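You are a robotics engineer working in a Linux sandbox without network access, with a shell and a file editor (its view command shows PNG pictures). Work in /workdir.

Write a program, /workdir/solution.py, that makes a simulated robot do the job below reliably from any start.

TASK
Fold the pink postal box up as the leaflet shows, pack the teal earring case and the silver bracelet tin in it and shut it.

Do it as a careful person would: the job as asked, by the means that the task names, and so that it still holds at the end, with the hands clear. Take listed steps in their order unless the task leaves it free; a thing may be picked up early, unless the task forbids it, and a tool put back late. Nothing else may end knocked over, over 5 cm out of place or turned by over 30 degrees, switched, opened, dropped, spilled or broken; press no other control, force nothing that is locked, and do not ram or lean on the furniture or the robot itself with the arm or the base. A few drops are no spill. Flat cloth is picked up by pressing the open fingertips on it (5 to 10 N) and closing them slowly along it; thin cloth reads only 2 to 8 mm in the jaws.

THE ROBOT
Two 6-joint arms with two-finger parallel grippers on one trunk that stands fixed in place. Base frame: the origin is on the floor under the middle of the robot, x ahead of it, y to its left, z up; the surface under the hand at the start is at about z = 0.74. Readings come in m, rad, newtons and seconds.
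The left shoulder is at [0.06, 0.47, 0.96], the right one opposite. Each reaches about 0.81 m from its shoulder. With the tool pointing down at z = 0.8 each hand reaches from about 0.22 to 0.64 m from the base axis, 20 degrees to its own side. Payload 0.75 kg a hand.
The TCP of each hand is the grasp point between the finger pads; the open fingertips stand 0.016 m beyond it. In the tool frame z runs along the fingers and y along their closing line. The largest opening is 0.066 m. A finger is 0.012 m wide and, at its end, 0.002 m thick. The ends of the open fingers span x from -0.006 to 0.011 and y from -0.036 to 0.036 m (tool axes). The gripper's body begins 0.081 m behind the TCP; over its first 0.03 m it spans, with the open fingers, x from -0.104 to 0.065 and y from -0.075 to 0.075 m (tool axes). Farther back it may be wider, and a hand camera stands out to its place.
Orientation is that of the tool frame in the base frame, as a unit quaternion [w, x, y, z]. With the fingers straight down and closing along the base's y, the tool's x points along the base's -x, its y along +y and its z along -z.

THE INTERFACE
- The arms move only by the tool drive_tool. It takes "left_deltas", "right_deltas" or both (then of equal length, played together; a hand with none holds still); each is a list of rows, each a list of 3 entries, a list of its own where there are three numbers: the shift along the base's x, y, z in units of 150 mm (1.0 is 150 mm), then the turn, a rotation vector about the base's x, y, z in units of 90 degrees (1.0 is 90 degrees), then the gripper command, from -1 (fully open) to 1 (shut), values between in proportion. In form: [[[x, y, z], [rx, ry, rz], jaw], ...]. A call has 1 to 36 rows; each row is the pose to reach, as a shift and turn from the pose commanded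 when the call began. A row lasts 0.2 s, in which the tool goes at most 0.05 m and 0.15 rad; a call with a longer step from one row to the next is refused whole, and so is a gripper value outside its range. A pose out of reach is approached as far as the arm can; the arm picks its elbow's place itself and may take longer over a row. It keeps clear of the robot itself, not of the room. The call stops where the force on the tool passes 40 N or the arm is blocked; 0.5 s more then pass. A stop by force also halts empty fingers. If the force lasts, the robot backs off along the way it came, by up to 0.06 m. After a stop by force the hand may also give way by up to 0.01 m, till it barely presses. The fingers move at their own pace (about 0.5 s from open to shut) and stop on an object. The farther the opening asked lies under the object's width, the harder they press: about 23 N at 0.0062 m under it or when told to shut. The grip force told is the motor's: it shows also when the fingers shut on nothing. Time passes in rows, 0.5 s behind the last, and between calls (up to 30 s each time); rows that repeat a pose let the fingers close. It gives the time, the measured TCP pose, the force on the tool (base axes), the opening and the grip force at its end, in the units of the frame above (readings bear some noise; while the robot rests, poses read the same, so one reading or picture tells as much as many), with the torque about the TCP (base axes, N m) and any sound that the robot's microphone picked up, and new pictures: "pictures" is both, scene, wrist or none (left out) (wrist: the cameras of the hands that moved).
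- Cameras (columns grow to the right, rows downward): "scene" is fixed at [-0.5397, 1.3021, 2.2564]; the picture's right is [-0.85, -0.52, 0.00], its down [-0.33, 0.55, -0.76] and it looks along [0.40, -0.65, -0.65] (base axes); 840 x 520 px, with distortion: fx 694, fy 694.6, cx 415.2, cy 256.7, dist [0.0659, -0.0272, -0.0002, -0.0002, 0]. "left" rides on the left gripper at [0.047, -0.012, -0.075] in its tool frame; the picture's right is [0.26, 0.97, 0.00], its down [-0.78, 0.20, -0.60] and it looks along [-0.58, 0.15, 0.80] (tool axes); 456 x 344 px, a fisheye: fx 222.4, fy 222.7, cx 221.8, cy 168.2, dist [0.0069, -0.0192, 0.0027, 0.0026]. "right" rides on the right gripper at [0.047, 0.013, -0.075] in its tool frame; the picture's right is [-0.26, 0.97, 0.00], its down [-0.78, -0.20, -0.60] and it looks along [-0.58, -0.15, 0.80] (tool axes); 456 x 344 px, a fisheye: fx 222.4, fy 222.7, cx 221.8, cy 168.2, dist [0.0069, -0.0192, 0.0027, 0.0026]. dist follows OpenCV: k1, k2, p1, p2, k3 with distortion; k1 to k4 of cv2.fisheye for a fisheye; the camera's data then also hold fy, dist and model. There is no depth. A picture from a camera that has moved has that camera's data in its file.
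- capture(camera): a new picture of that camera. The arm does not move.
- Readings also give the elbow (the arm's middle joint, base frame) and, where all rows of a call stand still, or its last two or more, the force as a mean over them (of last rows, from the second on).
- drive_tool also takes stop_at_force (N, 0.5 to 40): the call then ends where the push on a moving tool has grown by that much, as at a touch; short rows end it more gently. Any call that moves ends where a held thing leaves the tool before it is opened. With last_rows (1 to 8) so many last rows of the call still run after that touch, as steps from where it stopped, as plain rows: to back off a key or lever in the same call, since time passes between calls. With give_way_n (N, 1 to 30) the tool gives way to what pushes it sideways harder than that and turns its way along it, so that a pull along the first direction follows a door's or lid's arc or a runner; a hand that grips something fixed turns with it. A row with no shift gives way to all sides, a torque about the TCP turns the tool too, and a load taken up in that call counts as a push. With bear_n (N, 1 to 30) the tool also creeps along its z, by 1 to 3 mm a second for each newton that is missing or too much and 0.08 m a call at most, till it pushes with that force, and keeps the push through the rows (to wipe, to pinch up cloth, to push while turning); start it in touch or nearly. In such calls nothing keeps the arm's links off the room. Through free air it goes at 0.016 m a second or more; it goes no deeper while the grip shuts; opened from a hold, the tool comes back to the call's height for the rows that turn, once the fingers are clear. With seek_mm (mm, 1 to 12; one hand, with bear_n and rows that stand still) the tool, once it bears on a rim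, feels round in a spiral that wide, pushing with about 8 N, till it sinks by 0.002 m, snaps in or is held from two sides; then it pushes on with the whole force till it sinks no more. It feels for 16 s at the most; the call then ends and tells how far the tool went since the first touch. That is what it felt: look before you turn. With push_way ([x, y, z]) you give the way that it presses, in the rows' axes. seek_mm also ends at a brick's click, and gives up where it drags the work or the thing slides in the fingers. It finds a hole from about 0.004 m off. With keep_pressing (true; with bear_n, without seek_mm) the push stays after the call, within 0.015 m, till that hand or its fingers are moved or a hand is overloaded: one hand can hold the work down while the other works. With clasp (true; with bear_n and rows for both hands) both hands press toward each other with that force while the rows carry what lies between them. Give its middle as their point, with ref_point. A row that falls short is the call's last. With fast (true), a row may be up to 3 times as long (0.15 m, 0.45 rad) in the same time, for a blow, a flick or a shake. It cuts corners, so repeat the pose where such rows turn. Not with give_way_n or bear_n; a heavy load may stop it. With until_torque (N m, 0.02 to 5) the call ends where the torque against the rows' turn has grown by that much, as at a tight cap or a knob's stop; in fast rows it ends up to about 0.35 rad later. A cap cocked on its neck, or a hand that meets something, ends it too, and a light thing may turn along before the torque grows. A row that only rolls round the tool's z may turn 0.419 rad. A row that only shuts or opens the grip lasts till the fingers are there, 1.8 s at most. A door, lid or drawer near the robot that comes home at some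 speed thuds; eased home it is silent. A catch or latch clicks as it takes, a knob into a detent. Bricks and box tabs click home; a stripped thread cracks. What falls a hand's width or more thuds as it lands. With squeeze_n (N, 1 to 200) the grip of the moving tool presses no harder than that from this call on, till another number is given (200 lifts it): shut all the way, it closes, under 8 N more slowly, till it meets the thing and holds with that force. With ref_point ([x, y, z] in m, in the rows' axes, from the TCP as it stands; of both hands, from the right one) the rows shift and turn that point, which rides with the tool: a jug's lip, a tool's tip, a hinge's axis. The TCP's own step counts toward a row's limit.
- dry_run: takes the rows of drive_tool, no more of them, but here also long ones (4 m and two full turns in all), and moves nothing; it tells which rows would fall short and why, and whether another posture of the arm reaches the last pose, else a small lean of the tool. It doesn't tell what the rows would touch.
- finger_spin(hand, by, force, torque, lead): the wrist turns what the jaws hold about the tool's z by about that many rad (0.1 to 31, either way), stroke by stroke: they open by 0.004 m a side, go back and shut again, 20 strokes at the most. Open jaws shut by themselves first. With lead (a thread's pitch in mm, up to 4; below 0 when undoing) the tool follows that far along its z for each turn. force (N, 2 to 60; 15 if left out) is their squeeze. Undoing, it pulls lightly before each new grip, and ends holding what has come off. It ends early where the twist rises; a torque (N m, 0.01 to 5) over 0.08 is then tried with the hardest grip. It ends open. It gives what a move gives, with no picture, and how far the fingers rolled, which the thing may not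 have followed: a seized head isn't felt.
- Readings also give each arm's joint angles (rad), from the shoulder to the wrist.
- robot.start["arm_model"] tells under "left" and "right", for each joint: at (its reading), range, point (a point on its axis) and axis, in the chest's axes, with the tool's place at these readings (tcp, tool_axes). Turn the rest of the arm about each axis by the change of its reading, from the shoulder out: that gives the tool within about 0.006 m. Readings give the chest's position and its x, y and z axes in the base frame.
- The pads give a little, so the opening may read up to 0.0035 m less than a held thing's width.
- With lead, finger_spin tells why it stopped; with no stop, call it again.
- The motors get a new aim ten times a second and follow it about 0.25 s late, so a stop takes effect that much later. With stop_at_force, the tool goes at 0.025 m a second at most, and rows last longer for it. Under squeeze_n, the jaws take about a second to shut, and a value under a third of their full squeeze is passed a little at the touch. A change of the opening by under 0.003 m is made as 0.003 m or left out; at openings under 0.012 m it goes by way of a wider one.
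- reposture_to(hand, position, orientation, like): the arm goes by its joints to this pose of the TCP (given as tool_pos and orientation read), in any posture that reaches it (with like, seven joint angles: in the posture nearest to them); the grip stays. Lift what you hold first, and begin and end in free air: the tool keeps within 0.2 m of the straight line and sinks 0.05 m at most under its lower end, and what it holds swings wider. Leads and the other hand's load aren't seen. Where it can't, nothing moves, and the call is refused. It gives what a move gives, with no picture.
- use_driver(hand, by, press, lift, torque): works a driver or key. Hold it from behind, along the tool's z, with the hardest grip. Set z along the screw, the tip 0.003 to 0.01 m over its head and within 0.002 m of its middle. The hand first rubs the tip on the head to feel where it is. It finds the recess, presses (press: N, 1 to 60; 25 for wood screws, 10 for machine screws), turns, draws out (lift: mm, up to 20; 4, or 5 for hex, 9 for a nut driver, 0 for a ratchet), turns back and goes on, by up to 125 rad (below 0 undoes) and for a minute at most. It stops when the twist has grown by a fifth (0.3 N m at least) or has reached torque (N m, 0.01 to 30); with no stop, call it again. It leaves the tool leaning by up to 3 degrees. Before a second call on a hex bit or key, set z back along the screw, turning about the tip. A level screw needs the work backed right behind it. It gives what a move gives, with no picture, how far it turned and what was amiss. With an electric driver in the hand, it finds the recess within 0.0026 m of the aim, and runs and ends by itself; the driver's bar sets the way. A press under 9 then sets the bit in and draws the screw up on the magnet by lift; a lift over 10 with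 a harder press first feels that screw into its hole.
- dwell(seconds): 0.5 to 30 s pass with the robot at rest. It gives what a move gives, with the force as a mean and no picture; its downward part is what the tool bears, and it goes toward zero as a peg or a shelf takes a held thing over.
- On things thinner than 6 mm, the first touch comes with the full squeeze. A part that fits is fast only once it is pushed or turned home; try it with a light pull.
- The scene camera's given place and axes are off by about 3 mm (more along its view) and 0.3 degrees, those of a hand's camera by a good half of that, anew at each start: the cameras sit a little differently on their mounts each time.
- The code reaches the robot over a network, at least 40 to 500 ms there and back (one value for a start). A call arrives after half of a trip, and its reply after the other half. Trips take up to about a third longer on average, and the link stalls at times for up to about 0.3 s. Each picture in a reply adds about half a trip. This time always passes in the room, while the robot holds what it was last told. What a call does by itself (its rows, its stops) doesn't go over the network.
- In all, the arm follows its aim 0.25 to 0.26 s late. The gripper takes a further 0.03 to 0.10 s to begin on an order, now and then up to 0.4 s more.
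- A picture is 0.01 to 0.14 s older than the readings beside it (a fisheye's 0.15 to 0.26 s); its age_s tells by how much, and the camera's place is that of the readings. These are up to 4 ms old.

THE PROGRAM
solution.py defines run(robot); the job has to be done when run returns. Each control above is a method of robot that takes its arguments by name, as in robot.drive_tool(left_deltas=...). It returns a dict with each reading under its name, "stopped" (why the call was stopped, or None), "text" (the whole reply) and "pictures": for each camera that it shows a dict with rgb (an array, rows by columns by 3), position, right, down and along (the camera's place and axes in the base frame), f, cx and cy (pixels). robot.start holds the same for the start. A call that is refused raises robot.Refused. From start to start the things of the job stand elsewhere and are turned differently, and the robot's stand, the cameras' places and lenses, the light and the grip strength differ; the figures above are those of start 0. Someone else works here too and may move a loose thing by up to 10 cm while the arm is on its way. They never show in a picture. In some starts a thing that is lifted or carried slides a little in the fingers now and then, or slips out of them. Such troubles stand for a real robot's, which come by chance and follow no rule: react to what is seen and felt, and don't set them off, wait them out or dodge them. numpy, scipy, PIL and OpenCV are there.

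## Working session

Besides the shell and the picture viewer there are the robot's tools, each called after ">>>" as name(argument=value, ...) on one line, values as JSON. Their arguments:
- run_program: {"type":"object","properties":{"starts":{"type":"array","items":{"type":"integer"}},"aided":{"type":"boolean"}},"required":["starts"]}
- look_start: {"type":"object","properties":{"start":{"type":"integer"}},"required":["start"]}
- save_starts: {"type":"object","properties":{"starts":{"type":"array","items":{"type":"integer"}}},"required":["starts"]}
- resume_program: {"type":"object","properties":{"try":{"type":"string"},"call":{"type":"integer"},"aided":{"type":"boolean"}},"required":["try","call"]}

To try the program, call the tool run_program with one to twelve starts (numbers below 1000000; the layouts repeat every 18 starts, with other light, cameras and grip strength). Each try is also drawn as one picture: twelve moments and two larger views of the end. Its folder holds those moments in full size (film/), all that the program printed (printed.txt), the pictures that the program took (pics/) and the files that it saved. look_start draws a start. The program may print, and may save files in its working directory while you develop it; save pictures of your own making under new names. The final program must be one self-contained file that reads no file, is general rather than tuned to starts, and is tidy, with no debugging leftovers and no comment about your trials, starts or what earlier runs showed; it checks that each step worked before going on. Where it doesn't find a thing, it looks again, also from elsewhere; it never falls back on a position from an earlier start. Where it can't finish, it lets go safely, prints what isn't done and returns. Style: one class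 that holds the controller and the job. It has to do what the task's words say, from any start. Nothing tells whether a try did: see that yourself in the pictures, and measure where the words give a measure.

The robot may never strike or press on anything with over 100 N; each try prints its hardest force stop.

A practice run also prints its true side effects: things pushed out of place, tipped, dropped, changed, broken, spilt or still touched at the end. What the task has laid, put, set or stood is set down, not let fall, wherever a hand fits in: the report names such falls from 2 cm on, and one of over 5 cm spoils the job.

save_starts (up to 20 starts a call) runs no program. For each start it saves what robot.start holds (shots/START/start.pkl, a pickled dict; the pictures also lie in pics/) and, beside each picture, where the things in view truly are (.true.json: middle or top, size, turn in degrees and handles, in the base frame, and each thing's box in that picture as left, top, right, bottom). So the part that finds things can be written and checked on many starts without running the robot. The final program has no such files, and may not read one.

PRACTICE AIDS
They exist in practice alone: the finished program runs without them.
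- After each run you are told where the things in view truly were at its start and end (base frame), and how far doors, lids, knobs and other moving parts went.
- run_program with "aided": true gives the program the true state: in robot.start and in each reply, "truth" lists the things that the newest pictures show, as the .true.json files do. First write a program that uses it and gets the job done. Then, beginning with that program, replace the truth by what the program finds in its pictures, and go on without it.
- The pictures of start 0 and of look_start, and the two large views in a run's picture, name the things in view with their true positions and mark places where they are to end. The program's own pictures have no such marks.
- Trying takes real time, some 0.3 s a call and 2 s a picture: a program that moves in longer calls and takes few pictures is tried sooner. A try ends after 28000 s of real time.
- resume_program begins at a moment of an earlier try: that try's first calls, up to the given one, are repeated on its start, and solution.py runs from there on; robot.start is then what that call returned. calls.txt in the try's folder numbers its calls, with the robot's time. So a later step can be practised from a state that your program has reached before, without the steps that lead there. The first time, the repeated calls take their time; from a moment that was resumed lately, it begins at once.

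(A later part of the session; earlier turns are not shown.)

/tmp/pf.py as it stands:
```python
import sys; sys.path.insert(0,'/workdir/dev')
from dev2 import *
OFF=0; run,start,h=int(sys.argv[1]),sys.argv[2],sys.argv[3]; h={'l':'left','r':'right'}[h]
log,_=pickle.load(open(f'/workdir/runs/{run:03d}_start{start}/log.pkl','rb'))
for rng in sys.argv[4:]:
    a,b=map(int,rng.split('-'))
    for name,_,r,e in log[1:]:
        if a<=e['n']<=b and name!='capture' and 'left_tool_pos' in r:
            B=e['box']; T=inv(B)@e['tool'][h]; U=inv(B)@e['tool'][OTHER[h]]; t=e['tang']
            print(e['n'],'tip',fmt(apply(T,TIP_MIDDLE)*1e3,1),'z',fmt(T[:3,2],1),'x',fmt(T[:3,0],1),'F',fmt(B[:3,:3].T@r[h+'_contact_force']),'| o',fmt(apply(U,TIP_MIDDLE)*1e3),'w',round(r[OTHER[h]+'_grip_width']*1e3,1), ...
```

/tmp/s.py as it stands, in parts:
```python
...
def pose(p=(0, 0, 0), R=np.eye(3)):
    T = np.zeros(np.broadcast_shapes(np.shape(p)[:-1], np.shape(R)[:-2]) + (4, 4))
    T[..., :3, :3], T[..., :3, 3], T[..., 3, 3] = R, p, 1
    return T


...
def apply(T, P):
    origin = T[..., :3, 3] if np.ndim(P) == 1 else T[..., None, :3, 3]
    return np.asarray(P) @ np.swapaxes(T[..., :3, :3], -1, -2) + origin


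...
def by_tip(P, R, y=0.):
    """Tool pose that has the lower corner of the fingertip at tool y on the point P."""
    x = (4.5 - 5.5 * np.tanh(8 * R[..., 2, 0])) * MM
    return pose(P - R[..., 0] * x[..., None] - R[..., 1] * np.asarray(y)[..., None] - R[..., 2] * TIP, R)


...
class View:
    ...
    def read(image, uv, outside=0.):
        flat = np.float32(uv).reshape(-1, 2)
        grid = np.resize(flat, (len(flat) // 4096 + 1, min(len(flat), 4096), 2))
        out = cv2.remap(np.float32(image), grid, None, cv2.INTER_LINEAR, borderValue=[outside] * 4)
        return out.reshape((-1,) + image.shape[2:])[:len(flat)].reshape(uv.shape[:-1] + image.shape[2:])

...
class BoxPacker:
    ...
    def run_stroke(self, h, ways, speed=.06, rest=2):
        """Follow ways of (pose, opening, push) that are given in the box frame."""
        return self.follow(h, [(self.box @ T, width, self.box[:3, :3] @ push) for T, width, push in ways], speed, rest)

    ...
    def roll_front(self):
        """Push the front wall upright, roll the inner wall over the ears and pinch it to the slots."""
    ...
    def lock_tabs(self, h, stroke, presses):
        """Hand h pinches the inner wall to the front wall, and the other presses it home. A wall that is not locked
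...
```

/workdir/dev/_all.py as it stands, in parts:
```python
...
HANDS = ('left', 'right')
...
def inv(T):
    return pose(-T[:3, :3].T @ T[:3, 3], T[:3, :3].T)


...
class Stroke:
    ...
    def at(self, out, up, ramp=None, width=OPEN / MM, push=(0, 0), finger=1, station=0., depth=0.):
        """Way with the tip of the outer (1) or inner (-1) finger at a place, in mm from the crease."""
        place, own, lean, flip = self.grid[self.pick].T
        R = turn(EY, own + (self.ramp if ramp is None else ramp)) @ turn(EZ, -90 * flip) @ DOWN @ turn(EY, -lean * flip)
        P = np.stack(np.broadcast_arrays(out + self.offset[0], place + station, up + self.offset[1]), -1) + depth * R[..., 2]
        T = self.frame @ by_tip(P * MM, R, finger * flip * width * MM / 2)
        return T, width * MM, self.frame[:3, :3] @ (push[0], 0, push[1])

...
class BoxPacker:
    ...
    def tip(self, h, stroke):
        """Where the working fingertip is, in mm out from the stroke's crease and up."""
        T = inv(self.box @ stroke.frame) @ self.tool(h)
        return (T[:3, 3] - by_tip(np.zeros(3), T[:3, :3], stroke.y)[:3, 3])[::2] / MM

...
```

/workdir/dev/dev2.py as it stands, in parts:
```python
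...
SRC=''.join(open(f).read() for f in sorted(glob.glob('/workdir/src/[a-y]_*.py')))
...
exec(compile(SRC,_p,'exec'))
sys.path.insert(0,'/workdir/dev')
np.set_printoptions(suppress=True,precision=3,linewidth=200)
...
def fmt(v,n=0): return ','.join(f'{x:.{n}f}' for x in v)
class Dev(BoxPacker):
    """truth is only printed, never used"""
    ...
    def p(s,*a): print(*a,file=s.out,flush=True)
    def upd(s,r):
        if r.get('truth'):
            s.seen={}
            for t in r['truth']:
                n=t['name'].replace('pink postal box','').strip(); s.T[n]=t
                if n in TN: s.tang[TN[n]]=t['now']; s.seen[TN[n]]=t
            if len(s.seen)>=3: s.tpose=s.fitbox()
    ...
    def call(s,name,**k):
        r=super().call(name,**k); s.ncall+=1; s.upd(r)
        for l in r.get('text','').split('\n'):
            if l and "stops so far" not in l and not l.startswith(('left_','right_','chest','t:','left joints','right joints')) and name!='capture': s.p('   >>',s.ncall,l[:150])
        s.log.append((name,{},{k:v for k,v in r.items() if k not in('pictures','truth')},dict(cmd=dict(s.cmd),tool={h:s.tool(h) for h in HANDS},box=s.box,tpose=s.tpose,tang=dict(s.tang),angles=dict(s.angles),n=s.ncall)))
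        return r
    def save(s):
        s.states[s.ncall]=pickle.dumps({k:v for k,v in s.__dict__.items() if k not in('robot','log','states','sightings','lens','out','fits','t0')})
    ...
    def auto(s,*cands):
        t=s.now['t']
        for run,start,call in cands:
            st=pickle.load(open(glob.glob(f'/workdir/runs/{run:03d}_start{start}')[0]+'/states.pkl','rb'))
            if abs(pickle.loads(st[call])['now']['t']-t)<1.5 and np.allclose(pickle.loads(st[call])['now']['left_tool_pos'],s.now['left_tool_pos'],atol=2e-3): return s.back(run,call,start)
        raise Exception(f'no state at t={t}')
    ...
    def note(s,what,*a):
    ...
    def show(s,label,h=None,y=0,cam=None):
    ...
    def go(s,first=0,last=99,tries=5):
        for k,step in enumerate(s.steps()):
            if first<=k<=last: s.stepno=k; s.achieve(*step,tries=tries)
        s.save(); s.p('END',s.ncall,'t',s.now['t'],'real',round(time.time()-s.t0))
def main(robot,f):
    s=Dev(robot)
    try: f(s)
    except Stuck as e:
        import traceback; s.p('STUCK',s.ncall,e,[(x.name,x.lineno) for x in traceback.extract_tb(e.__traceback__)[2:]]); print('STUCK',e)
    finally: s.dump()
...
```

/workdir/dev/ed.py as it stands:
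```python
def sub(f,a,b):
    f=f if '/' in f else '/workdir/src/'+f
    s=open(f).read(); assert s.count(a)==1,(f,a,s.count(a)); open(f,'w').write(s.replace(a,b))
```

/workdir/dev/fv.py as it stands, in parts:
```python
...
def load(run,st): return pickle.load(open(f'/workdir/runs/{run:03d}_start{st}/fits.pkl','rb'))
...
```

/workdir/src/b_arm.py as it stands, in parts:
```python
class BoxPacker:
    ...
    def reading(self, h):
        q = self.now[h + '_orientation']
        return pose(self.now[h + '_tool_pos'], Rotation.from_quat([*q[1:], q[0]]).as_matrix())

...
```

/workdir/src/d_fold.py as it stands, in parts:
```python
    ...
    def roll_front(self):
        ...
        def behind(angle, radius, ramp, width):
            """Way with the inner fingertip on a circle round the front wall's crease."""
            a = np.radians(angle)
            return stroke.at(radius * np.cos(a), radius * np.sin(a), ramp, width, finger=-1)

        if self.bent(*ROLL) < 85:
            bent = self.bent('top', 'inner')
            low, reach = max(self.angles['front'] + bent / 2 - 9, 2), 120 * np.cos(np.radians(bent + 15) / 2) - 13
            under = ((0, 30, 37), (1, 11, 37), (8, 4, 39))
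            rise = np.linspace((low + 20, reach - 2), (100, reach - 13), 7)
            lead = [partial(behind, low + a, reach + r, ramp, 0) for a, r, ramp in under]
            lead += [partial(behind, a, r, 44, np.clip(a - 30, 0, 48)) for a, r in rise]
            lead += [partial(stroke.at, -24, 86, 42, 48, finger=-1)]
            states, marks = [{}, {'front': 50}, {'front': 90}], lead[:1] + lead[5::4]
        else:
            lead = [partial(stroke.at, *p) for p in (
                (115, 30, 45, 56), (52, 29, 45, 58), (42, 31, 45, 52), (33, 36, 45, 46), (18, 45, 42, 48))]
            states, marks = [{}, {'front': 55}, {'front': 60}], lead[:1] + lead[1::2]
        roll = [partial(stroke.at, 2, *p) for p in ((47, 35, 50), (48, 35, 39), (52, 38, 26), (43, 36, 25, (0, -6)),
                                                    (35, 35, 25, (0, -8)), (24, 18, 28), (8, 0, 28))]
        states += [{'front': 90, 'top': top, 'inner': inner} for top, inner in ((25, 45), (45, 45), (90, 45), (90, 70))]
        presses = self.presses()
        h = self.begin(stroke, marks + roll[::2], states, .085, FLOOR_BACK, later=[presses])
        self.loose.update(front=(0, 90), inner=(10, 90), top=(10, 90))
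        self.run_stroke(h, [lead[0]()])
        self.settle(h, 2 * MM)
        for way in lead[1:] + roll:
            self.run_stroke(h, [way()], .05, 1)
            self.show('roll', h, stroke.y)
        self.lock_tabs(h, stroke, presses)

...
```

```bash
cd /workdir; python3 - <<'E'
from PIL import Image
import glob
im=Image.new('RGB',(1368,516))
for i,d in enumerate(('125_start2030','126_start2023')):
    fs=sorted(glob.glob(f'/workdir/runs/{d}/pics/*left.png'))
    im.paste(Image.open(fs[-1]).resize((684,516)),(684*i,0))
im.save('/workdir/pics/viz.png')
E
for x in "2030 226 247" "2023 268 289"; do set -- $x; sed -n "$2,$3p" runs/122_start$1/calls.txt | awk '{printf "%s:%s:%s ",$1,$2,substr($4,1,3)}'; echo; done; python3 /tmp/pf.py 121 1041 l 248-267 | cut -c1-140
```

```text
226:812.3:cap 227:818.2:dri 228:820.8:dri 229:823.0:dri 230:827.7:dri 231:830.4:dri 232:831.7:dri 233:833.1:dri 234:834.7:dri 235:836.0:dri 236:837.4:dri 237:838.8:dri 238:840.1:dri 239:841.5:dri 240:842.9:dri 241:844.1:dri 242:845.4:dri 243:846.6:dri 244:847.8:dri 245:849.0:dri 246:850.2:dri 247:851.2:rep 
268:946.2:dri 269:948.6:dri 270:951.9:dri 271:954.5:dri 272:955.8:dri 273:957.1:dri 274:958.4:dri 275:959.8:dri 276:961.3:dri 277:962.6:dri 278:963.9:dri 279:965.2:dri 280:966.5:dri 281:968.0:dri 282:969.1:dri 283:970.4:dri 284:971.5:dri 285:972.6:dri 286:973.7:dri 287:974.8:dri 288:976.3:dri 289:977.2:rep 
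250 tip 22.9,-66.3,129.7 z 0.2,0.3,-0.9 x 0.9,-0.5,-0.0 F -3,1,0 | o 1,32,85 w 0.0 Fo -1,0,1 | 2 14 4
251 tip 24.7,-65.8,127.3 z 0.2,0.3,-0.9 x 0.9,-0.5,-0.0 F -2,1,-0 | o 1,32,12 w 0.0 Fo 0,-0,1 | 2 14 4
252 tip 24.8,-65.8,127.3 z 0.2,0.3,-0.9 x 0.9,-0.5,-0.0 F -2,1,0 | o -1,31,15 w 0.0 Fo -1,-3,-3 | 2 14 4
253 tip 24.8,-65.8,127.4 z 0.2,0.3,-0.9 x 0.9,-0.5,-0.0 F -2,1,1 | o -3,33,4 w 0.0 Fo 1,-2,19 | 2 14 4
254 tip -23.4,-195.4,78.2 z 0.2,0.6,-0.8 x 1.0,-0.1,0.1 F 5,-0,-0 | o -3,33,4 w 0.0 Fo 0,-3,18 | 2 14 4
255 tip -27.2,-195.5,7.2 z 0.2,0.6,-0.8 x 1.0,-0.1,0.1 F -0,0,-0 | o -3,30,4 w 0.0 Fo -1,-3,19 | 2 14 4
256 tip -25.2,-192.5,6.0 z 0.2,0.6,-0.8 x 1.0,-0.1,0.1 F -2,1,-0 | o -3,30,4 w 0.0 Fo -1,-3,20 | 2 14 4
257 tip -25.0,-179.9,6.2 z 0.2,0.6,-0.8 x 1.0,-0.1,0.1 F 9,-4,3 | o -3,30,4 w 0.0 Fo -0,-2,20 | 1 16 6
258 tip -26.1,-173.9,18.9 z 0.2,0.6,-0.8 x 1.0,-0.1,0.1 F -5,-2,-3 | o -3,30,4 w 0.0 Fo -0,-2,20 | 4 21 8
259 tip -26.2,-160.6,37.9 z 0.2,0.7,-0.7 x 1.0,-0.1,0.1 F -9,-1,-5 | o -3,30,4 w 0.0 Fo 0,-1,21 | 10 27 11
260 tip -25.9,-148.7,54.2 z 0.2,0.7,-0.7 x 1.0,-0.1,0.1 F 2,-1,-5 | o -3,31,4 w 0.0 Fo 0,-1,20 | 20 30 12
261 tip -26.2,-138.6,64.5 z 0.2,0.7,-0.7 x 1.0,-0.1,0.1 F 0,-3,-5 | o -3,31,4 w 0.0 Fo 0,-1,20 | 29 31 12
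262 tip -27.3,-124.5,73.4 z 0.2,0.7,-0.7 x 1.0,-0.1,0.1 F 1,-3,-3 | o -3,31,4 w 0.0 Fo 1,-2,20 | 43 31 12
263 tip -29.1,-107.7,75.5 z 0.2,0.7,-0.7 x 1.0,-0.1,0.1 F 10,-4,2 | o -3,31,4 w 0.0 Fo 1,-1,21 | 60 28 11
264 tip -27.9,-88.0,77.0 z 0.2,0.7,-0.7 x 1.0,-0.1,0.1 F 7,-4,3 | o -3,31,4 w 0.0 Fo 1,-1,21 | 74 26 10
265 tip -28.8,-67.8,73.9 z 0.2,0.7,-0.7 x 1.0,-0.1,0.1 F 8,-3,4 | o -3,31,4 w 0.0 Fo 1,-1,20 | 88 26 10
266 tip -29.1,-61.5,72.0 z 0.2,0.7,-0.7 x 1.0,-0.1,0.1 F 10,-6,4 | o -3,31,4 w 0.0 Fo 1,-0,20 | 90 30 11
267 tip -31.8,-51.7,65.7 z 0.2,0.6,-0.8 x 1.0,-0.1,0.1 F 9,-7,4 | o -3,31,4 w 0.0 Fo 1,-0,20 | 90 49 15
```

View /workdir/pics/viz.png

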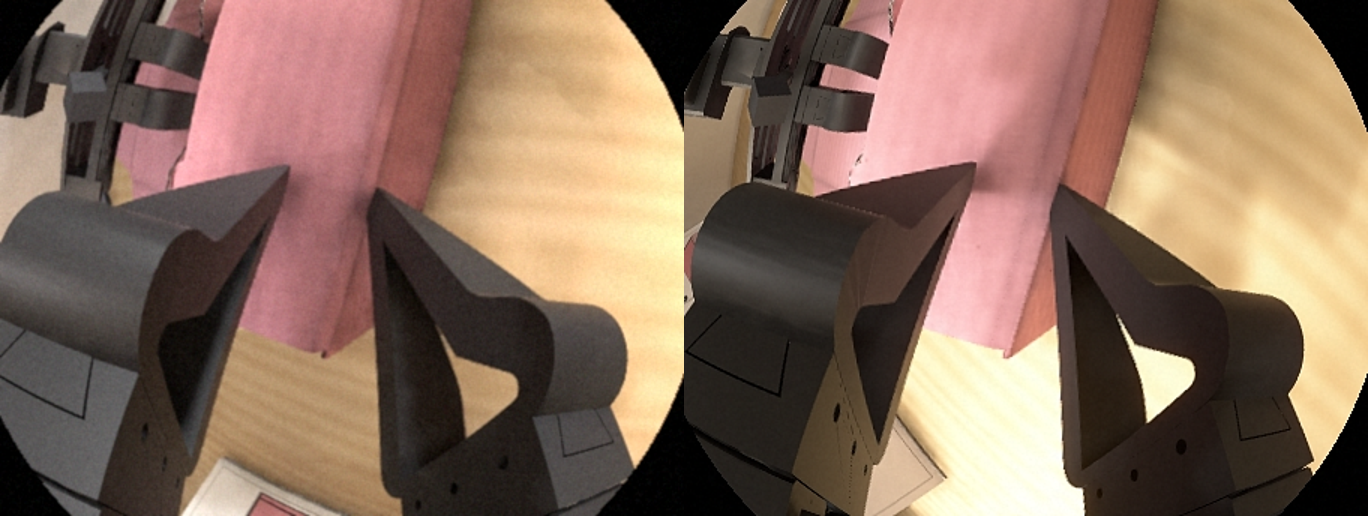

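```bash
cd /workdir; cat > dev/ro.py <<'E'
"""outer fingertip (out, up) and force in each way of the roll"""
from dev2 import *
import re
rows=[]
for f in sorted(sum([glob.glob(f'/workdir/runs/{int(r):03d}_start*') for r in sys.argv[1:]],[])):
    if not os.path.exists(f+'/log.pkl'): continue
    L,_=pickle.load(open(f+'/log.pkl','rb')); D=open(f+'/detail.txt').read()
    E={e[3]['n']:e for e in L[1:]}
    m=re.search(r'== locking the inner wall #(\d+)',D)
    if not m: continue
    n=min(E) if int(m[1]) not in E or int(m[1])>max(E)-10 else int(m[1])
    k=[i for i in range(n,max(E)) if E[i][3]['tang']['front']>80 and 'left_tool_pos' in E[i][2]]
    if not k: continue
    h=max(HANDS,key=lambda h:E[k[0]][2][h+'_grip_width'])
    j=[i for i in range(k[0],k[0]+10) if i in E and 'left_tool_pos' in E[i][2] and .033<E[i][2][h+'_grip_width']<.043]
    if not j: continue
    txt=''; key=0
    for i in range(j[0]-1,j[0]+6):
        r=E[i][2]
        if 'left_tool_pos' not in r: break
        B=E[i][3]['box']; T=inv(B)@E[i][3]['tool'][h]; w=r[h+'_grip_width']
        P=min((T[:3,3]-by_tip(np.zeros(3),T[:3,:3],s*w/2)[:3,3] for s in (1,-1)),key=lambda p:p[1])*1e3
        F=B[:3,:3].T@r[h+'_contact_force']; t=E[i][3]['tang']
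        txt+=f"|{-P[1]-61.5:3.0f},{P[2]-1.5:2.0f} {F[1]:3.0f},{F[2]:2.0f} {t['top']+t['inner']:3.0f}"
        if i==j[0]+2: key=P[2]
    rows.append((key,f"{f[14:17]}_{f[23:]:4s} {h[0]}{T[0,2]:4.1f}"+txt))
for _,r in sorted(rows)[::-1][:int(os.environ.get('N',99))]: print(r)
E
cd dev; python3 ro.py 101 102 106 112 113 121 123 | awk 'NR<=14 || NR%5==0'
```

```text
123_2023 r-0.2|  5,50 -11, 4  69| -1,57   7, 1  68| -2,62   8, 1  58| -3,52   1,12  87|  1,37  -3, 7 140| -2,31  -9, 6 143| -1,14 -13, 5 160
101_42   r-0.3|  1,51 -11, 3  66| -2,56   8, 1  62| -2,61   8, 1  52| -3,51  -4,12  80|  1,37  -2, 9 125| -2,34  -8, 7 130| -1,16  -9, 4 157
102_65   r-0.5|  2,49 -11, 4  66| -1,55   8,-0  62| -1,60   6,-0  54| -3,51  -6,12  78| -3,50 -16,23  81| -7,54 -26,27  80| -8,56   5, 3  79
121_1029 r 0.4| 11,51  -6, 5  58|  4,54   3, 3  60|  3,60   3,-0  49|  2,50  -2,10  75|  3,46  -4,16  93|  4,51  -8,15  94|  1,18  -1, 6 154
112_204  r-0.3|  5,49 -10, 5  62| -0,56   7, 1  57|  1,60   6,-0  47| -3,50  -6,11  80|  0,37  -3,10 124| -2,35  -7, 7 126| -2,16  -1, 4 156
113_227  r-0.3|  2,51 -11, 6  59|  1,55   8,-1  56|  1,58   7,-0  48|  1,49  -5,11  68|  3,39  -6,11 109| -2,37 -12,11 121| -2,17 -13, 5 157
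106_71   r-0.3|  3,48 -11, 5  72| -1,54   8, 0  67| -1,60   6, 2  59| -2,49  -5,12  92| -0,35  -2, 1 139| -0,35  -2, 1 138| -0,34  -1, 7 139
113_206  r 0.4| 17,48  -4,-1  53| 10,52  -1, 8  54|  4,58   1, 7  46|  5,49  -1,12  71|  4,45  -1,19  90|  9,51  -2,14  93| -0,18  -1, 7 157
112_208  r 0.4|  5,53  -4, 4  58|  4,55   4,-0  59|  4,60   3,-0  50|  0,49   0,11  79|  2,39  -1, 9 112|  1,38  -6, 9 119|  1,19  -6, 6 156
121_1036 r 0.4| 11,51  -7, 4  64|  5,55   4,-0  63|  5,60   3, 1  53|  4,49  -3,11  86|  5,41  -3,13 112|  4,33  -5, 6 136|  4,18  -4, 6 157
101_48   l-0.5| 13,50  -4,-1  55|  7,54  -0, 6  53|  3,58  -1, 6  49|  0,49  -2,11  76|  1,37   0,11 113|  1,37  -2, 9 118|  1,19  -3, 6 153
101_52   r-0.3|  3,50 -10, 4  63| -1,55   8,-1  60|  0,59   8,-1  50| -1,49  -2,10  78|  0,38  -8,12 112| -1,36  -7, 8 125| -1,16 -13, 4 156
112_198  l-0.5| 24,55  -4,-1  34| 15,59  -2, 6  34| 10,58  -0, 5  33| 17,48  -4,10  34| 19,46  -5,19  33| 28,46  -7,17  22| 31,51   0,-0  26
102_57   r 0.0|  8,49  -7, 4  58|  0,51   2, 2  64|  2,58   4,-0  46|  1,48  -2,10  75|  1,39  -3,11 110| -1,35  -5, 9 123| -1,14  -7, 5 158
113_233  r-0.4|  2,48 -12, 4  64| -2,55   7, 1  58| -2,60   7, 1  50| -4,48  -5,10  86| -1,34  -4, 7 134| -3,30  -5, 5 140|  0,15 -10, 5 156
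113_199  l 0.3|  5,48 -10, 4  70| -1,55   7, 1  65| -1,60   5, 1  57|  1,47  -5,11  94|  1,35  -4,10 131|  0,30  -6, 5 142| -1,12  -6, 4 160
121_1041 l 0.2| 10,49  -7, 4  64|  3,53   3,-0  65|  3,58   3, 1  55|  2,47  -2,10  89|  4,39  -1,12 115|  1,37  -5,11 128|  2,15  -7, 6 158
123_2030 r-0.3|  5,47 -10, 4  68|  2,51   7,-1  66|  1,57   6, 0  55|  1,46  -4,11  84|  2,36  -6,13 116| -0,37 -12,13 126|  1,16 -10, 6 158
101_40   r-0.5| -0,57 -16,12  62| -3,57   8, 1  64| -2,58   7,-1  65|  0,45  -6, 8 104|  2,35  -5, 8 131| -2,31 -10, 6 139| -2,20 -15,11 152
113_226  r-0.3|  3,48  -9, 4  66| -2,54   7,-1  64| -1,58   6, 1  54| -1,45  -2, 7 100| -2,39  -5,14 116| -3,33  -7, 8 135| -3,13  -9, 4 159
113_207  r-0.3|  3,47  -8, 5  77|  1,53   6,-0  74| -0,58   5, 1  69|  1,44  -5,10 121|  2,32  -0, 7 147|  0,28  -5, 5 145| -0,13  -6, 6 157
106_70   l 0.3|  3,47  -7, 4  67| -1,50   3, 5  72| -0,58   3,-1  55| -0,44  -2, 9 102| -1,37  -3,13 122| -3,28  -3, 7 141| -2,17  -0, 0 155
121_1033 l 0.3|  4,47  -9, 4  66|  1,52   6,-1  63|  2,57   5, 1  54|  1,43  -2, 9 102|  1,38  -3,14 120| -2,31  -4, 7 139| -2,11  -5, 4 161
113_205  r-0.5|  3,48 -11, 5  67| -1,55   8, 0  64| -1,59   7, 1  55|  1,43  -4, 8 104|  0,36  -7,12 120| -2,34 -12,11 134| -2,13  -8, 5 160
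112_202  l 0.3|  4,45  -9, 4  65| -0,52   6, 1  64|  1,58   4, 2  56|  2,41  -3,10 103|  0,39  -7,18 108| -3,29  -5, 7 136| -1,10  -5, 3 160
```

```bash
cd /workdir; grep -H "== locking" runs/123_start*/detail.txt runs/121_start1029/detail.txt runs/121_start1041/detail.txt runs/121_start1033/detail.txt; cat > dev/rolltest.py <<'E'
import sys; sys.path.insert(0,'/workdir/dev')
import dev2
from dev2 import *
import re, types
OLD=[(2,47,35,50),(2,48,35,39),(2,52,38,26),(2,43,36,25,(0,-6)),(2,35,35,25,(0,-8)),(2,24,18,28),(2,8,0,28)]
NEW=[(2,47,35,50),(3,47,35,40),(5,49,38,30),(5,40,36,30,(0,-6)),(5,32,35,30,(0,-8)),(3,24,18,29),(2,8,0,28)]
C=[(123,2023,None),(123,2030,None),(123,2026,None),(121,1029,None),(121,1041,None),(121,1033,None)]
C=[(r,s,int(re.search(r'== locking the inner wall #(\d+)',open(f'/workdir/runs/{r}_start{s}/detail.txt').read())[1])) for r,s,_ in C]
def test(robot,ways,err):
    src=re.search(r'    def roll_front.*?(?=\n    def )',SRC,re.S)[0]
    src=re.sub(r'roll = \[partial.*?\)\)\]\n',f'roll = [partial(stroke.at, *p) for p in {ways}]\n',src,flags=re.S)
    src=src.replace("            self.run_stroke(h, [way()], .05, 1)",f"            stroke.offset = np.array({err}) * (way in roll)\n            self.run_stroke(h, [way()], .05, 1)\n            if way in roll: report(self,h,stroke)")
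    src=src.replace("self.lock_tabs(h, stroke, presses)","raise SystemError")
    g=dict(vars(dev2)); g['report']=report; exec('class X:\n'+src,g)
    def job(s):
        s.auto(*C); s.quiet=True
        try: g['X'].roll_front(s)
        except SystemError: pass
    main(robot,job)
def report(s,h,stroke):
    s.call('capture',camera=h); F=s.box[:3,:3].T@s.now[h+'_contact_force']; t=s.tang
    print(f"|{fmt(s.tip(h,stroke))} F {fmt(F[1:])} {t['front']:.0f},{t['top']:.0f}+{t['inner']:.0f}",end=' ')
E
cat > solution.py <<'E'
import sys; sys.path.insert(0,'/workdir/dev')
from rolltest import *
def run(robot): test(robot,OLD,[-4,3])
E
cd dev; python3 -c "
from rolltest import *
src=re.search(r'    def roll_front.*?(?=\n    def )',SRC,re.S)[0]
print(re.sub(r'roll = \[partial.*?\)\)\]\n','XXX\n',src,flags=re.S)[-900:]); print(C)"
```

```text
runs/123_start2023/detail.txt:== locking the inner wall #234 t=804 real=436
runs/123_start2026/detail.txt:== locking the inner wall #285 t=893 real=463
runs/123_start2030/detail.txt:== locking the inner wall #222 t=737 real=386
runs/121_start1029/detail.txt:== locking the inner wall #242 t=835 real=837
runs/121_start1041/detail.txt:== locking the inner wall #239 t=843 real=742
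runs/121_start1041/detail.txt:== locking the inner wall #291 t=1001 real=977
runs/121_start1033/detail.txt:== locking the inner wall #239 t=799 real=747
 marks = [{}, {'front': 50}, {'front': 90}], lead[:1] + lead[5::4]
        else:
            lead = [partial(stroke.at, *p) for p in (
                (115, 30, 45, 56), (52, 29, 45, 58), (42, 31, 45, 52), (33, 36, 45, 46), (18, 45, 42, 48))]
            states, marks = [{}, {'front': 55}, {'front': 60}], lead[:1] + lead[1::2]
        XXX
        states += [{'front': 90, 'top': top, 'inner': inner} for top, inner in ((25, 45), (45, 45), (90, 45), (90, 70))]
        presses = self.presses()
        h = self.begin(stroke, marks + roll[::2], states, .085, FLOOR_BACK, later=[presses])
        self.loose.update(front=(0, 90), inner=(10, 90), top=(10, 90))
        self.run_stroke(h, [lead[0]()])
        self.settle(h, 2 * MM)
        for way in lead[1:] + roll:
            self.run_stroke(h, [way()], .05, 1)
            self.show('roll', h, stroke.y)
        self.lock_tabs(h, stroke, presses)

[(123, 2023, 234), (123, 2030, 222), (123, 2026, 285), (121, 1029, 242), (121, 1041, 239), (121, 1033, 239)]
```

>>> resume_program(try="121_start1041", call=239, aided=true)

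```text
start 1041: the program ran to its end; ended at 954 s after 41 calls; force stops 0; side effects: post box is still touched; post box front is still touched; post box inner is still touched; post box left back ear is still touched; picture: runs/127_start1041/film.png
truly, at the start (base frame, m): pink postal box middle [0.323, 0.171, 0.741], turned -121.0 degrees; teal earring case middle [0.662, -0.156, 0.757], turned 74.0 degrees; pink postal box inside top [0.325, 0.17, 0.743], turned -121.0 degrees; silver bracelet tin middle [0.579, -0.122, 0.757], turned 68.0 degrees; pink postal box right lid wing middle [0.425, -0.009, 0.741], turned to 0.0 degrees (shut 90.0, open 0.0); pink postal box back wall middle [0.401, 0.125, 0.741], turned to -0.0 degrees (shut 90.0, open 0.0); pink postal box right side middle [0.264, 0.072, 0.741], turned to -0.0 degrees (shut 90.0, open 0.0); pink postal box front wall middle [0.245, 0.218, 0.741], turned to -0.0 degrees (shut 90.0, open 0.0); pink postal box right back ear middle [0.34, 0.027, 0.741], turned to 0.0 degrees (shut 90.0, open 0.0); pink postal box left side middle [0.383, 0.271, 0.741], turned to -0.0 degrees (shut 90.0, open 0.0); pink postal box wall top middle [0.218, 0.234, 0.741], turned to -0.0 degrees (shut 90.0, open 0.0); pink postal box right front ear middle [0.189, 0.117, 0.741], turned to -0.0 degrees (shut 90.0, open 0.0); pink postal box left back ear middle [0.458, 0.226, 0.741], turned to 0.0 degrees (shut 90.0, open 0.0); pink postal box lid middle [0.475, 0.081, 0.741], turned to -0.0 degrees (shut 90.0, open 0.0); pink postal box left front ear middle [0.307, 0.315, 0.741], turned to -0.0 degrees (shut 90.0, open 0.0); pink postal box inner wall middle [0.19, 0.251, 0.741], turned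 to -0.0 degrees (shut 90.0, open 0.0)
truly, at the end (base frame, m): pink postal box middle [0.401, 0.021, 0.741], turned 165.0 degrees; teal earring case middle [0.662, -0.156, 0.757], turned 74.0 degrees; pink postal box inside top [0.401, 0.019, 0.743], turned 165.0 degrees; silver bracelet tin middle [0.579, -0.122, 0.757], turned 68.0 degrees; pink postal box inner wall middle [0.412, 0.062, 0.772], turned to 56.8 degrees (shut 90.0, open 0.0); pink postal box front wall middle [0.416, 0.08, 0.771], turned to 90.4 degrees (shut 90.0, open 0.0); pink postal box back wall middle [0.378, -0.067, 0.742], turned to 0.2 degrees (shut 90.0, open 0.0); pink postal box wall top middle [0.415, 0.076, 0.799], turned to 97.9 degrees (shut 90.0, open 0.0); pink postal box left back ear middle [0.442, -0.049, 0.77], turned to 91.0 degrees (shut 90.0, open 0.0); pink postal box right back ear middle [0.331, -0.021, 0.77], turned to 90.8 degrees (shut 90.0, open 0.0); pink postal box left side middle [0.485, -0.001, 0.771], turned to 90.0 degrees (shut 90.0, open 0.0); pink postal box right side middle [0.317, 0.042, 0.771], turned to 90.0 degrees (shut 90.0, open 0.0); pink postal box lid middle [0.357, -0.15, 0.742], turned to -0.3 degrees (shut 90.0, open 0.0); pink postal box left lid wing middle [0.456, -0.178, 0.742], turned to 0.3 degrees (shut 90.0, open 0.0); pink postal box right lid wing middle [0.257, -0.127, 0.742], turned to 0.2 degrees (shut 90.0, open 0.0); pink postal box lid flap middle [0.337, -0.228, 0.741], turned to -0.0 degrees (shut 90.0, open 0.0)
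truly, parts that move: pink postal box right lid wing turns from 90 (shut) to 0 (open) degrees: 0 at the start, 0 to 0.2 on the way, 0.2 at the end; pink postal box back wall turns from 90 (shut) to 0 (open) degrees: -0 at the start, -0.3 to 0.2 on the way, 0.2 at the end; pink postal box right side turns from 90 (shut) to 0 (open) degrees: -0 at the start, -0 to 155.1 on the way, 90 at the end; pink postal box front wall turns from 90 (shut) to 0 (open) degrees: -0 at the start, -0 to 90.5 on the way, 90.4 at the end; pink postal box right back ear turns from 90 (shut) to 0 (open) degrees: 0 at the start, -58.5 to 154.6 on the way, 90.8 at the end; pink postal box left side turns from 90 (shut) to 0 (open) degrees: -0 at the start, -0 to 158.2 on the way, 90 at the end; pink postal box wall top turns from 90 (shut) to 0 (open) degrees: -0 at the start, -0 to 98.6 on the way, 97.9 at the end; pink postal box right front ear turns from 90 (shut) to 0 (open) degrees: -0 at the start, -58.5 to 151.7 on the way, 90 at the end
|15,48 F -7,3 90,45+15 |14,49 F 3,0 90,46+14 |18,49 F 2,-1 90,40+11 |18,39 F -4,10 90,63+14 |19,28 F -2,8 90,96+14 |20,34 F -9,9 90,99+21 |21,21 F -9,7 90,98+57
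```

```bash
cd /workdir; cat > solution.py <<'E'
import sys; sys.path.insert(0,'/workdir/dev')
from dev2 import *
def run(robot):
    s=Dev(robot); r=robot.start
    for c in ('scene','left'): s.upd(robot.capture(camera=c))
    B=s.tpose
    def rep(r):
        s.upd(robot.capture(camera='left')); h='left'; t=s.tang
        T=inv(B)@pose(np.array(r[h+'_tool_pos']),Rotation.from_quat(np.roll(r[h+'_orientation'],-1)).as_matrix())
        print('tip',fmt(apply(T,TIP_MIDDLE)*1e3),'F',fmt(B[:3,:3].T@r[h+'_contact_force']),'w',r[h+'_grip_width'],f"{t['front']:.0f},{t['top']:.0f}+{t['inner']:.0f} s {t['side+']:.0f},{t['side-']:.0f}",r.get('stopped'))
    rep(r)
    for d,w in (((0,-3,0),31),((0,-3,0),31),((0,-3,0),31),((0,-3,0),31)):
        r=robot.drive_tool(left_deltas=[[list(B[:3,:3]@np.array(d)/150),[0,0,0],1-2*w/66]]*3); rep(r)
E
```

```text
(no output)
```

>>> resume_program(try="122_start2030", call=245, aided=true)

```text
start 2030: the program ran to its end; ended at 857 s after 11 calls; force stops 0; side effects: post box is still touched; post box inner is still touched; picture: runs/128_start2030/film.png
truly, at the start (base frame, m): pink postal box middle [0.341, 0.102, 0.741], turned -156.0 degrees; teal earring case middle [0.666, -0.165, 0.757], turned 180.0 degrees; pink postal box inside top [0.342, 0.101, 0.743], turned -156.0 degrees; silver bracelet tin middle [0.656, -0.255, 0.757], turned 174.0 degrees; pink postal box front wall middle [0.303, 0.185, 0.741], turned to -0.0 degrees (shut 90.0, open 0.0); pink postal box wall top middle [0.29, 0.214, 0.741], turned to -0.0 degrees (shut 90.0, open 0.0); pink postal box back wall middle [0.378, 0.02, 0.741], turned to -0.0 degrees (shut 90.0, open 0.0); pink postal box left side middle [0.446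, 0.15, 0.741], turned to -0.0 degrees (shut 90.0, open 0.0); pink postal box right side middle [0.236, 0.054, 0.741], turned to -0.0 degrees (shut 90.0, open 0.0); pink postal box left front ear middle [0.41, 0.23, 0.741], turned to -0.0 degrees (shut 90.0, open 0.0); pink postal box right front ear middle [0.199, 0.134, 0.741], turned to -0.0 degrees (shut 90.0, open 0.0); pink postal box inner wall middle [0.277, 0.243, 0.741], turned to -0.0 degrees (shut 90.0, open 0.0); pink postal box left back ear middle [0.482, 0.07, 0.741], turned to 0.0 degrees (shut 90.0, open 0.0); pink postal box right back ear middle [0.272, -0.025, 0.741], turned to 0.0 degrees (shut 90.0, open 0.0); pink postal box lid middle [0.414, -0.058, 0.741], turned to -0.0 degrees (shut 90.0, open 0.0); pink postal box left lid wing middle [0.509, -0.018, 0.741], turned to 0.0 degrees (shut 90.0, open 0.0)
truly, at the end (base frame, m): pink postal box middle [0.372, 0.038, 0.741], turned -152.0 degrees; teal earring case middle [0.666, -0.165, 0.757], turned 180.0 degrees; pink postal box inside top [0.373, 0.037, 0.743], turned -152.0 degrees; silver bracelet tin middle [0.656, -0.255, 0.757], turned 174.0 degrees; pink postal box wall top middle [0.337, 0.103, 0.802], turned to 22.6 degrees (shut 90.0, open 0.0); pink postal box left front ear middle [0.394, 0.116, 0.77], turned to 89.9 degrees (shut 90.0, open 0.0); pink postal box inner wall middle [0.351, 0.079, 0.797], turned to 96.6 degrees (shut 90.0, open 0.0); pink postal box front wall middle [0.34, 0.098, 0.77], turned to 77.4 degrees (shut 90.0, open 0.0); pink postal box back wall middle [0.415, -0.042, 0.741], turned to 0.2 degrees (shut 90.0, open 0.0); pink postal box left back ear middle [0.448, 0.015, 0.77], turned to 92.6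 degrees (shut 90.0, open 0.0); pink postal box right back ear middle [0.349, -0.042, 0.771], turned to 85.5 degrees (shut 90.0, open 0.0); pink postal box left side middle [0.448, 0.079, 0.771], turned to 91.7 degrees (shut 90.0, open 0.0); pink postal box right side middle [0.295, -0.003, 0.771], turned to 88.2 degrees (shut 90.0, open 0.0); pink postal box right front ear middle [0.293, 0.063, 0.771], turned to 88.4 degrees (shut 90.0, open 0.0); pink postal box lid middle [0.455, -0.117, 0.742], turned to -0.1 degrees (shut 90.0, open 0.0); pink postal box left lid wing middle [0.547, -0.071, 0.742], turned to 0.3 degrees (shut 90.0, open 0.0)
truly, parts that move: pink postal box front wall turns from 90 (shut) to 0 (open) degrees: -0 at the start, -0 to 90.5 on the way, 77.4 at the end; pink postal box wall top turns from 90 (shut) to 0 (open) degrees: -0 at the start, -0 to 24.6 on the way, 22.6 at the end; pink postal box back wall turns from 90 (shut) to 0 (open) degrees: -0 at the start, -0 to 0.2 on the way, 0.2 at the end; pink postal box left side turns from 90 (shut) to 0 (open) degrees: -0 at the start, -0 to 91.7 on the way, 91.7 at the end; pink postal box right side turns from 90 (shut) to 0 (open) degrees: -0 at the start, -0 to 88.2 on the way, 88.2 at the end; pink postal box left front ear turns from 90 (shut) to 0 (open) degrees: -0 at the start, -0 to 93 on the way, 89.9 at the end; pink postal box right front ear turns from 90 (shut) to 0 (open) degrees: -0 at the start, -0 to 92.9 on the way, 88.4 at the end; pink postal box inner wall turns from 90 (shut) to 0 (open) degrees: -0 at the start, -0 to 96.6 on the way, 96.6 at the end
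tip -31,-50,72 F 4,-14,23 w 0.0256 90,18+47 s 88,92 None
tip -31,-54,60 F -1,3,8 w 0.0311 85,25+79 s 88,92 None
tip -31,-57,58 F -2,4,5 w 0.0311 82,25+88 s 88,92 None
tip -31,-61,55 F -3,6,4 w 0.0311 80,24+96 s 88,92 None
tip -31,-63,56 F -3,7,4 w 0.0313 78,23+97 s 88,92 None
```

>>> resume_program(try="122_start2026", call=244, aided=true)

```text
start 2026: the program ran to its end; ended at 860 s after 11 calls; force stops 0; side effects: post box is still touched; post box inner is still touched; picture: runs/129_start2026/film.png
truly, at the start (base frame, m): pink postal box middle [0.374, 0.208, 0.741], turned -169.0 degrees; teal earring case middle [0.648, -0.132, 0.757], turned 81.0 degrees; pink postal box inside top [0.374, 0.207, 0.743], turned -169.0 degrees; silver bracelet tin middle [0.562, -0.108, 0.757], turned 75.0 degrees; pink postal box front wall middle [0.356, 0.297, 0.741], turned to -0.0 degrees (shut 90.0, open 0.0); pink postal box wall top middle [0.35, 0.329, 0.741], turned to -0.0 degrees (shut 90.0, open 0.0); pink postal box inner wall middle [0.343, 0.36, 0.741], turned to -0.0 degrees (shut 90.0, open 0.0); pink postal box left front ear middle [0.47, 0.317, 0.741], turned to -0.0 degrees (shut 90.0, open 0.0); pink postal box right front ear middle [0.243, 0.271, 0.741], turned to -0.0 degrees (shut 90.0, open 0.0); pink postal box left side middle [0.487, 0.231, 0.741], turned to -0.0 degrees (shut 90.0, open 0.0); pink postal box right side middle [0.26, 0.185, 0.741], turned to -0.0 degrees (shut 90.0, open 0.0); pink postal box back wall middle [0.392, 0.119, 0.741], turned to -0.0 degrees (shut 90.0, open 0.0); pink postal box left back ear middle [0.504, 0.145, 0.741], turned to 0.0 degrees (shut 90.0, open 0.0);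 pink postal box right back ear middle [0.278, 0.1, 0.741], turned to 0.0 degrees (shut 90.0, open 0.0); leaflet middle [0.628, 0.37, 0.873], turned -62.0 degrees; pink postal box lid middle [0.408, 0.035, 0.741], turned to -0.0 degrees (shut 90.0, open 0.0)
truly, at the end (base frame, m): pink postal box middle [0.415, -0.006, 0.741], turned 166.0 degrees; teal earring case middle [0.648, -0.132, 0.757], turned 81.0 degrees; pink postal box inside top [0.414, -0.008, 0.743], turned 166.0 degrees; silver bracelet tin middle [0.562, -0.108, 0.757], turned 75.0 degrees; pink postal box wall top middle [0.43, 0.051, 0.8], turned to 77.9 degrees (shut 90.0, open 0.0); pink postal box left front ear middle [0.484, 0.036, 0.769], turned to 89.8 degrees (shut 90.0, open 0.0); pink postal box inner wall middle [0.422, 0.021, 0.8], turned to 15.3 degrees (shut 90.0, open 0.0); pink postal box back wall middle [0.392, -0.094, 0.742], turned to 0.3 degrees (shut 90.0, open 0.0); pink postal box front wall middle [0.43, 0.054, 0.771], turned to 88.6 degrees (shut 90.0, open 0.0); pink postal box left back ear middle [0.454, -0.078, 0.769], turned to 88.2 degrees (shut 90.0, open 0.0); pink postal box right back ear middle [0.344, -0.048, 0.771], turned to 90.5 degrees (shut 90.0, open 0.0); pink postal box left side middle [0.497, -0.028, 0.771], turned to 91.9 degrees (shut 90.0, open 0.0); pink postal box right side middle [0.33, 0.015, 0.771], turned to 88.4 degrees (shut 90.0, open 0.0); pink postal box lid middle [0.371, -0.177, 0.742], turned to -0.3 degrees (shut 90.0, open 0.0); pink postal box right lid wing middle [0.27, -0.154, 0.742], turned to 0.1 degrees (shut 90.0, open 0.0); pink postal box left lid wing middle [0.47, -0.205, 0.742], turned to 0.4 degrees (shut 90.0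, open 0.0)
truly, parts that move: pink postal box front wall turns from 90 (shut) to 0 (open) degrees: -0 at the start, -0 to 88.7 on the way, 88.6 at the end; pink postal box wall top turns from 90 (shut) to 0 (open) degrees: -0 at the start, -0 to 79.1 on the way, 77.9 at the end; pink postal box inner wall turns from 90 (shut) to 0 (open) degrees: -0 at the start, -0 to 15.3 on the way, 15.3 at the end; pink postal box left front ear turns from 90 (shut) to 0 (open) degrees: -0 at the start, -0 to 89.8 on the way, 89.8 at the end; pink postal box right front ear turns from 90 (shut) to 0 (open) degrees: -0 at the start, -0 to -0 on the way, -0 at the end; pink postal box left side turns from 90 (shut) to 0 (open) degrees: -0 at the start, -0 to 91.9 on the way, 91.9 at the end; pink postal box right side turns from 90 (shut) to 0 (open) degrees: -0 at the start, -0 to 88.5 on the way, 88.4 at the end; pink postal box back wall turns from 90 (shut) to 0 (open) degrees: -0 at the start, -0 to 0.3 on the way, 0.3 at the end
tip -41,-54,68 F 15,-12,20 w 0.0289 88,79+15 s 88,92 None
tip -42,-55,68 F 6,-6,20 w 0.0319 88,78+15 s 88,92 None
tip -42,-55,68 F -1,-2,18 w 0.0319 89,78+15 s 88,92 None
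tip -42,-55,67 F -4,-0,17 w 0.0323 89,78+15 s 88,92 None
tip -42,-55,67 F -6,2,16 w 0.0327 89,78+15 s 88,92 None
```

```bash
cd /workdir; cat > /tmp/x.py <<'E'
from ed import sub
sub('d_fold.py','''            return stroke.at(radius * np.cos(a), radius * np.sin(a), ramp, width, finger=-1)

''','''            return stroke.at(radius * np.cos(a), radius * np.sin(a), ramp, width, finger=-1)

        def astride(up, ramp, width, down=0, ease=0):
            """Way with the outer fingertip on the front wall, or eased off it, and the inner one on the inner wall."""
            return stroke.at(2 + ease, up, ramp, width + ease, (0, -down))

''')
sub('d_fold.py','''        roll = [partial(stroke.at, 2, *p) for p in ((47, 35, 50), (48, 35, 39), (52, 38, 26), (43, 36, 25, (0, -6)),
                                                    (35, 35, 25, (0, -8)), (24, 18, 28), (8, 0, 28))]
''','''        roll = [partial(astride, *p) for p in (
            (47, 35, 50), (48, 35, 39), (52, 38, 26), (43, 36, 25, 6), (35, 35, 25, 8), (24, 18, 28), (8, 0, 28))]
''')
sub('d_fold.py','''        for way in lead[1:] + roll:
            self.run_stroke(h, [way()], .05, 1)
            self.show('roll', h, stroke.y)
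''','''        for way in lead[1:]:
            self.run_stroke(h, [way()], .05, 1)
        jammed = False
        for way in roll:
            self.run_stroke(h, [way(ease=6 * jammed)], .05, 1)
            jammed |= self.now[h + '_contact_force'][2] > 17
            self.note('roll', jammed, fmt(self.box[:3, :3].T @ self.now[h + '_contact_force']))
''')
E
PYTHONPATH=dev python3 /tmp/x.py
cat > solution.py <<'E'
import sys; sys.path.insert(0,'/workdir/dev')
import dev2,re
from dev2 import *
src=re.search(r'    def roll_front.*?(?=\n    def )',SRC,re.S)[0].replace('> 17','> 17 or way is roll[3]')
g=dict(vars(dev2)); exec('class X:\n'+src,g); Dev.roll_front=g['X'].roll_front
def job(s):
    s.auto((121,1041,239),(123,2023,234)); s.quiet=True; s.go(7,7,2)
def run(robot): main(robot,job)
E
python3 -c "import solution"
```

```text
(no output)
```

>>> resume_program(try="121_start1041", call=239, aided=true)

```text
start 1041: the program ran to its end; ended at 1012 s after 54 calls; force stops 0; side effects: none; picture: runs/130_start1041/film.png
truly, at the start (base frame, m): pink postal box middle [0.323, 0.171, 0.741], turned -121.0 degrees; teal earring case middle [0.662, -0.156, 0.757], turned 74.0 degrees; pink postal box inside top [0.325, 0.17, 0.743], turned -121.0 degrees; silver bracelet tin middle [0.579, -0.122, 0.757], turned 68.0 degrees; pink postal box right lid wing middle [0.425, -0.009, 0.741], turned to 0.0 degrees (shut 90.0, open 0.0); pink postal box back wall middle [0.401, 0.125, 0.741], turned to -0.0 degrees (shut 90.0, open 0.0); pink postal box right side middle [0.264, 0.072, 0.741], turned to -0.0 degrees (shut 90.0, open 0.0); pink postal box front wall middle [0.245, 0.218, 0.741], turned to -0.0 degrees (shut 90.0, open 0.0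); pink postal box right back ear middle [0.34, 0.027, 0.741], turned to 0.0 degrees (shut 90.0, open 0.0); pink postal box left side middle [0.383, 0.271, 0.741], turned to -0.0 degrees (shut 90.0, open 0.0); pink postal box wall top middle [0.218, 0.234, 0.741], turned to -0.0 degrees (shut 90.0, open 0.0); pink postal box right front ear middle [0.189, 0.117, 0.741], turned to -0.0 degrees (shut 90.0, open 0.0); pink postal box left back ear middle [0.458, 0.226, 0.741], turned to 0.0 degrees (shut 90.0, open 0.0); pink postal box lid middle [0.475, 0.081, 0.741], turned to -0.0 degrees (shut 90.0, open 0.0); pink postal box left front ear middle [0.307, 0.315, 0.741], turned to -0.0 degrees (shut 90.0, open 0.0); pink postal box inner wall middle [0.19, 0.251, 0.741], turned to -0.0 degrees (shut 90.0, open 0.0)
truly, at the end (base frame, m): pink postal box middle [0.396, 0.014, 0.742], turned 165.0 degrees; teal earring case middle [0.662, -0.156, 0.757], turned 74.0 degrees; pink postal box inside top [0.395, 0.013, 0.743], turned 165.0 degrees; silver bracelet tin middle [0.579, -0.122, 0.757], turned 68.0 degrees; pink postal box right side middle [0.313, 0.037, 0.771], turned to 90.1 degrees (shut 90.0, open 0.0); pink postal box right back ear middle [0.326, -0.026, 0.77], turned to 90.7 degrees (shut 90.0, open 0.0); pink postal box wall top middle [0.411, 0.071, 0.8], turned to 90.1 degrees (shut 90.0, open 0.0); pink postal box left back ear middle [0.436, -0.057, 0.771], turned to 90.7 degrees (shut 90.0, open 0.0); pink postal box inner wall middle [0.41, 0.067, 0.771], turned to 89.2 degrees (shut 90.0, open 0.0); pink postal box front wall middle [0.412, 0.074, 0.771], turned to 89.5 degrees (shut 90.0, open 0.0); pink postal box left lid wing middle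 [0.448, -0.186, 0.742], turned to 0.3 degrees (shut 90.0, open 0.0); pink postal box left side middle [0.479, -0.009, 0.771], turned to 90.1 degrees (shut 90.0, open 0.0); pink postal box back wall middle [0.372, -0.073, 0.742], turned to 0.1 degrees (shut 90.0, open 0.0); pink postal box lid middle [0.349, -0.156, 0.741], turned to -0.4 degrees (shut 90.0, open 0.0); pink postal box right lid wing middle [0.249, -0.131, 0.742], turned to 0.2 degrees (shut 90.0, open 0.0); pink postal box lid flap middle [0.328, -0.234, 0.741], turned to -0.0 degrees (shut 90.0, open 0.0)
truly, parts that move: pink postal box right lid wing turns from 90 (shut) to 0 (open) degrees: 0 at the start, 0 to 0.2 on the way, 0.2 at the end; pink postal box back wall turns from 90 (shut) to 0 (open) degrees: -0 at the start, -0.1 to 0.3 on the way, 0.1 at the end; pink postal box right side turns from 90 (shut) to 0 (open) degrees: -0 at the start, -0 to 90.2 on the way, 90.1 at the end; pink postal box front wall turns from 90 (shut) to 0 (open) degrees: -0 at the start, -0 to 90.5 on the way, 89.5 at the end; pink postal box right back ear turns from 90 (shut) to 0 (open) degrees: 0 at the start, 0 to 90.8 on the way, 90.7 at the end; pink postal box left side turns from 90 (shut) to 0 (open) degrees: -0 at the start, -0 to 91.6 on the way, 90.1 at the end; pink postal box wall top turns from 90 (shut) to 0 (open) degrees: -0 at the start, -0 to 97.5 on the way, 90.1 at the end; pink postal box right front ear turns from 90 (shut) to 0 (open) degrees: -0 at the start, -0 to 90.2 on the way, 89.6 at the end
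```

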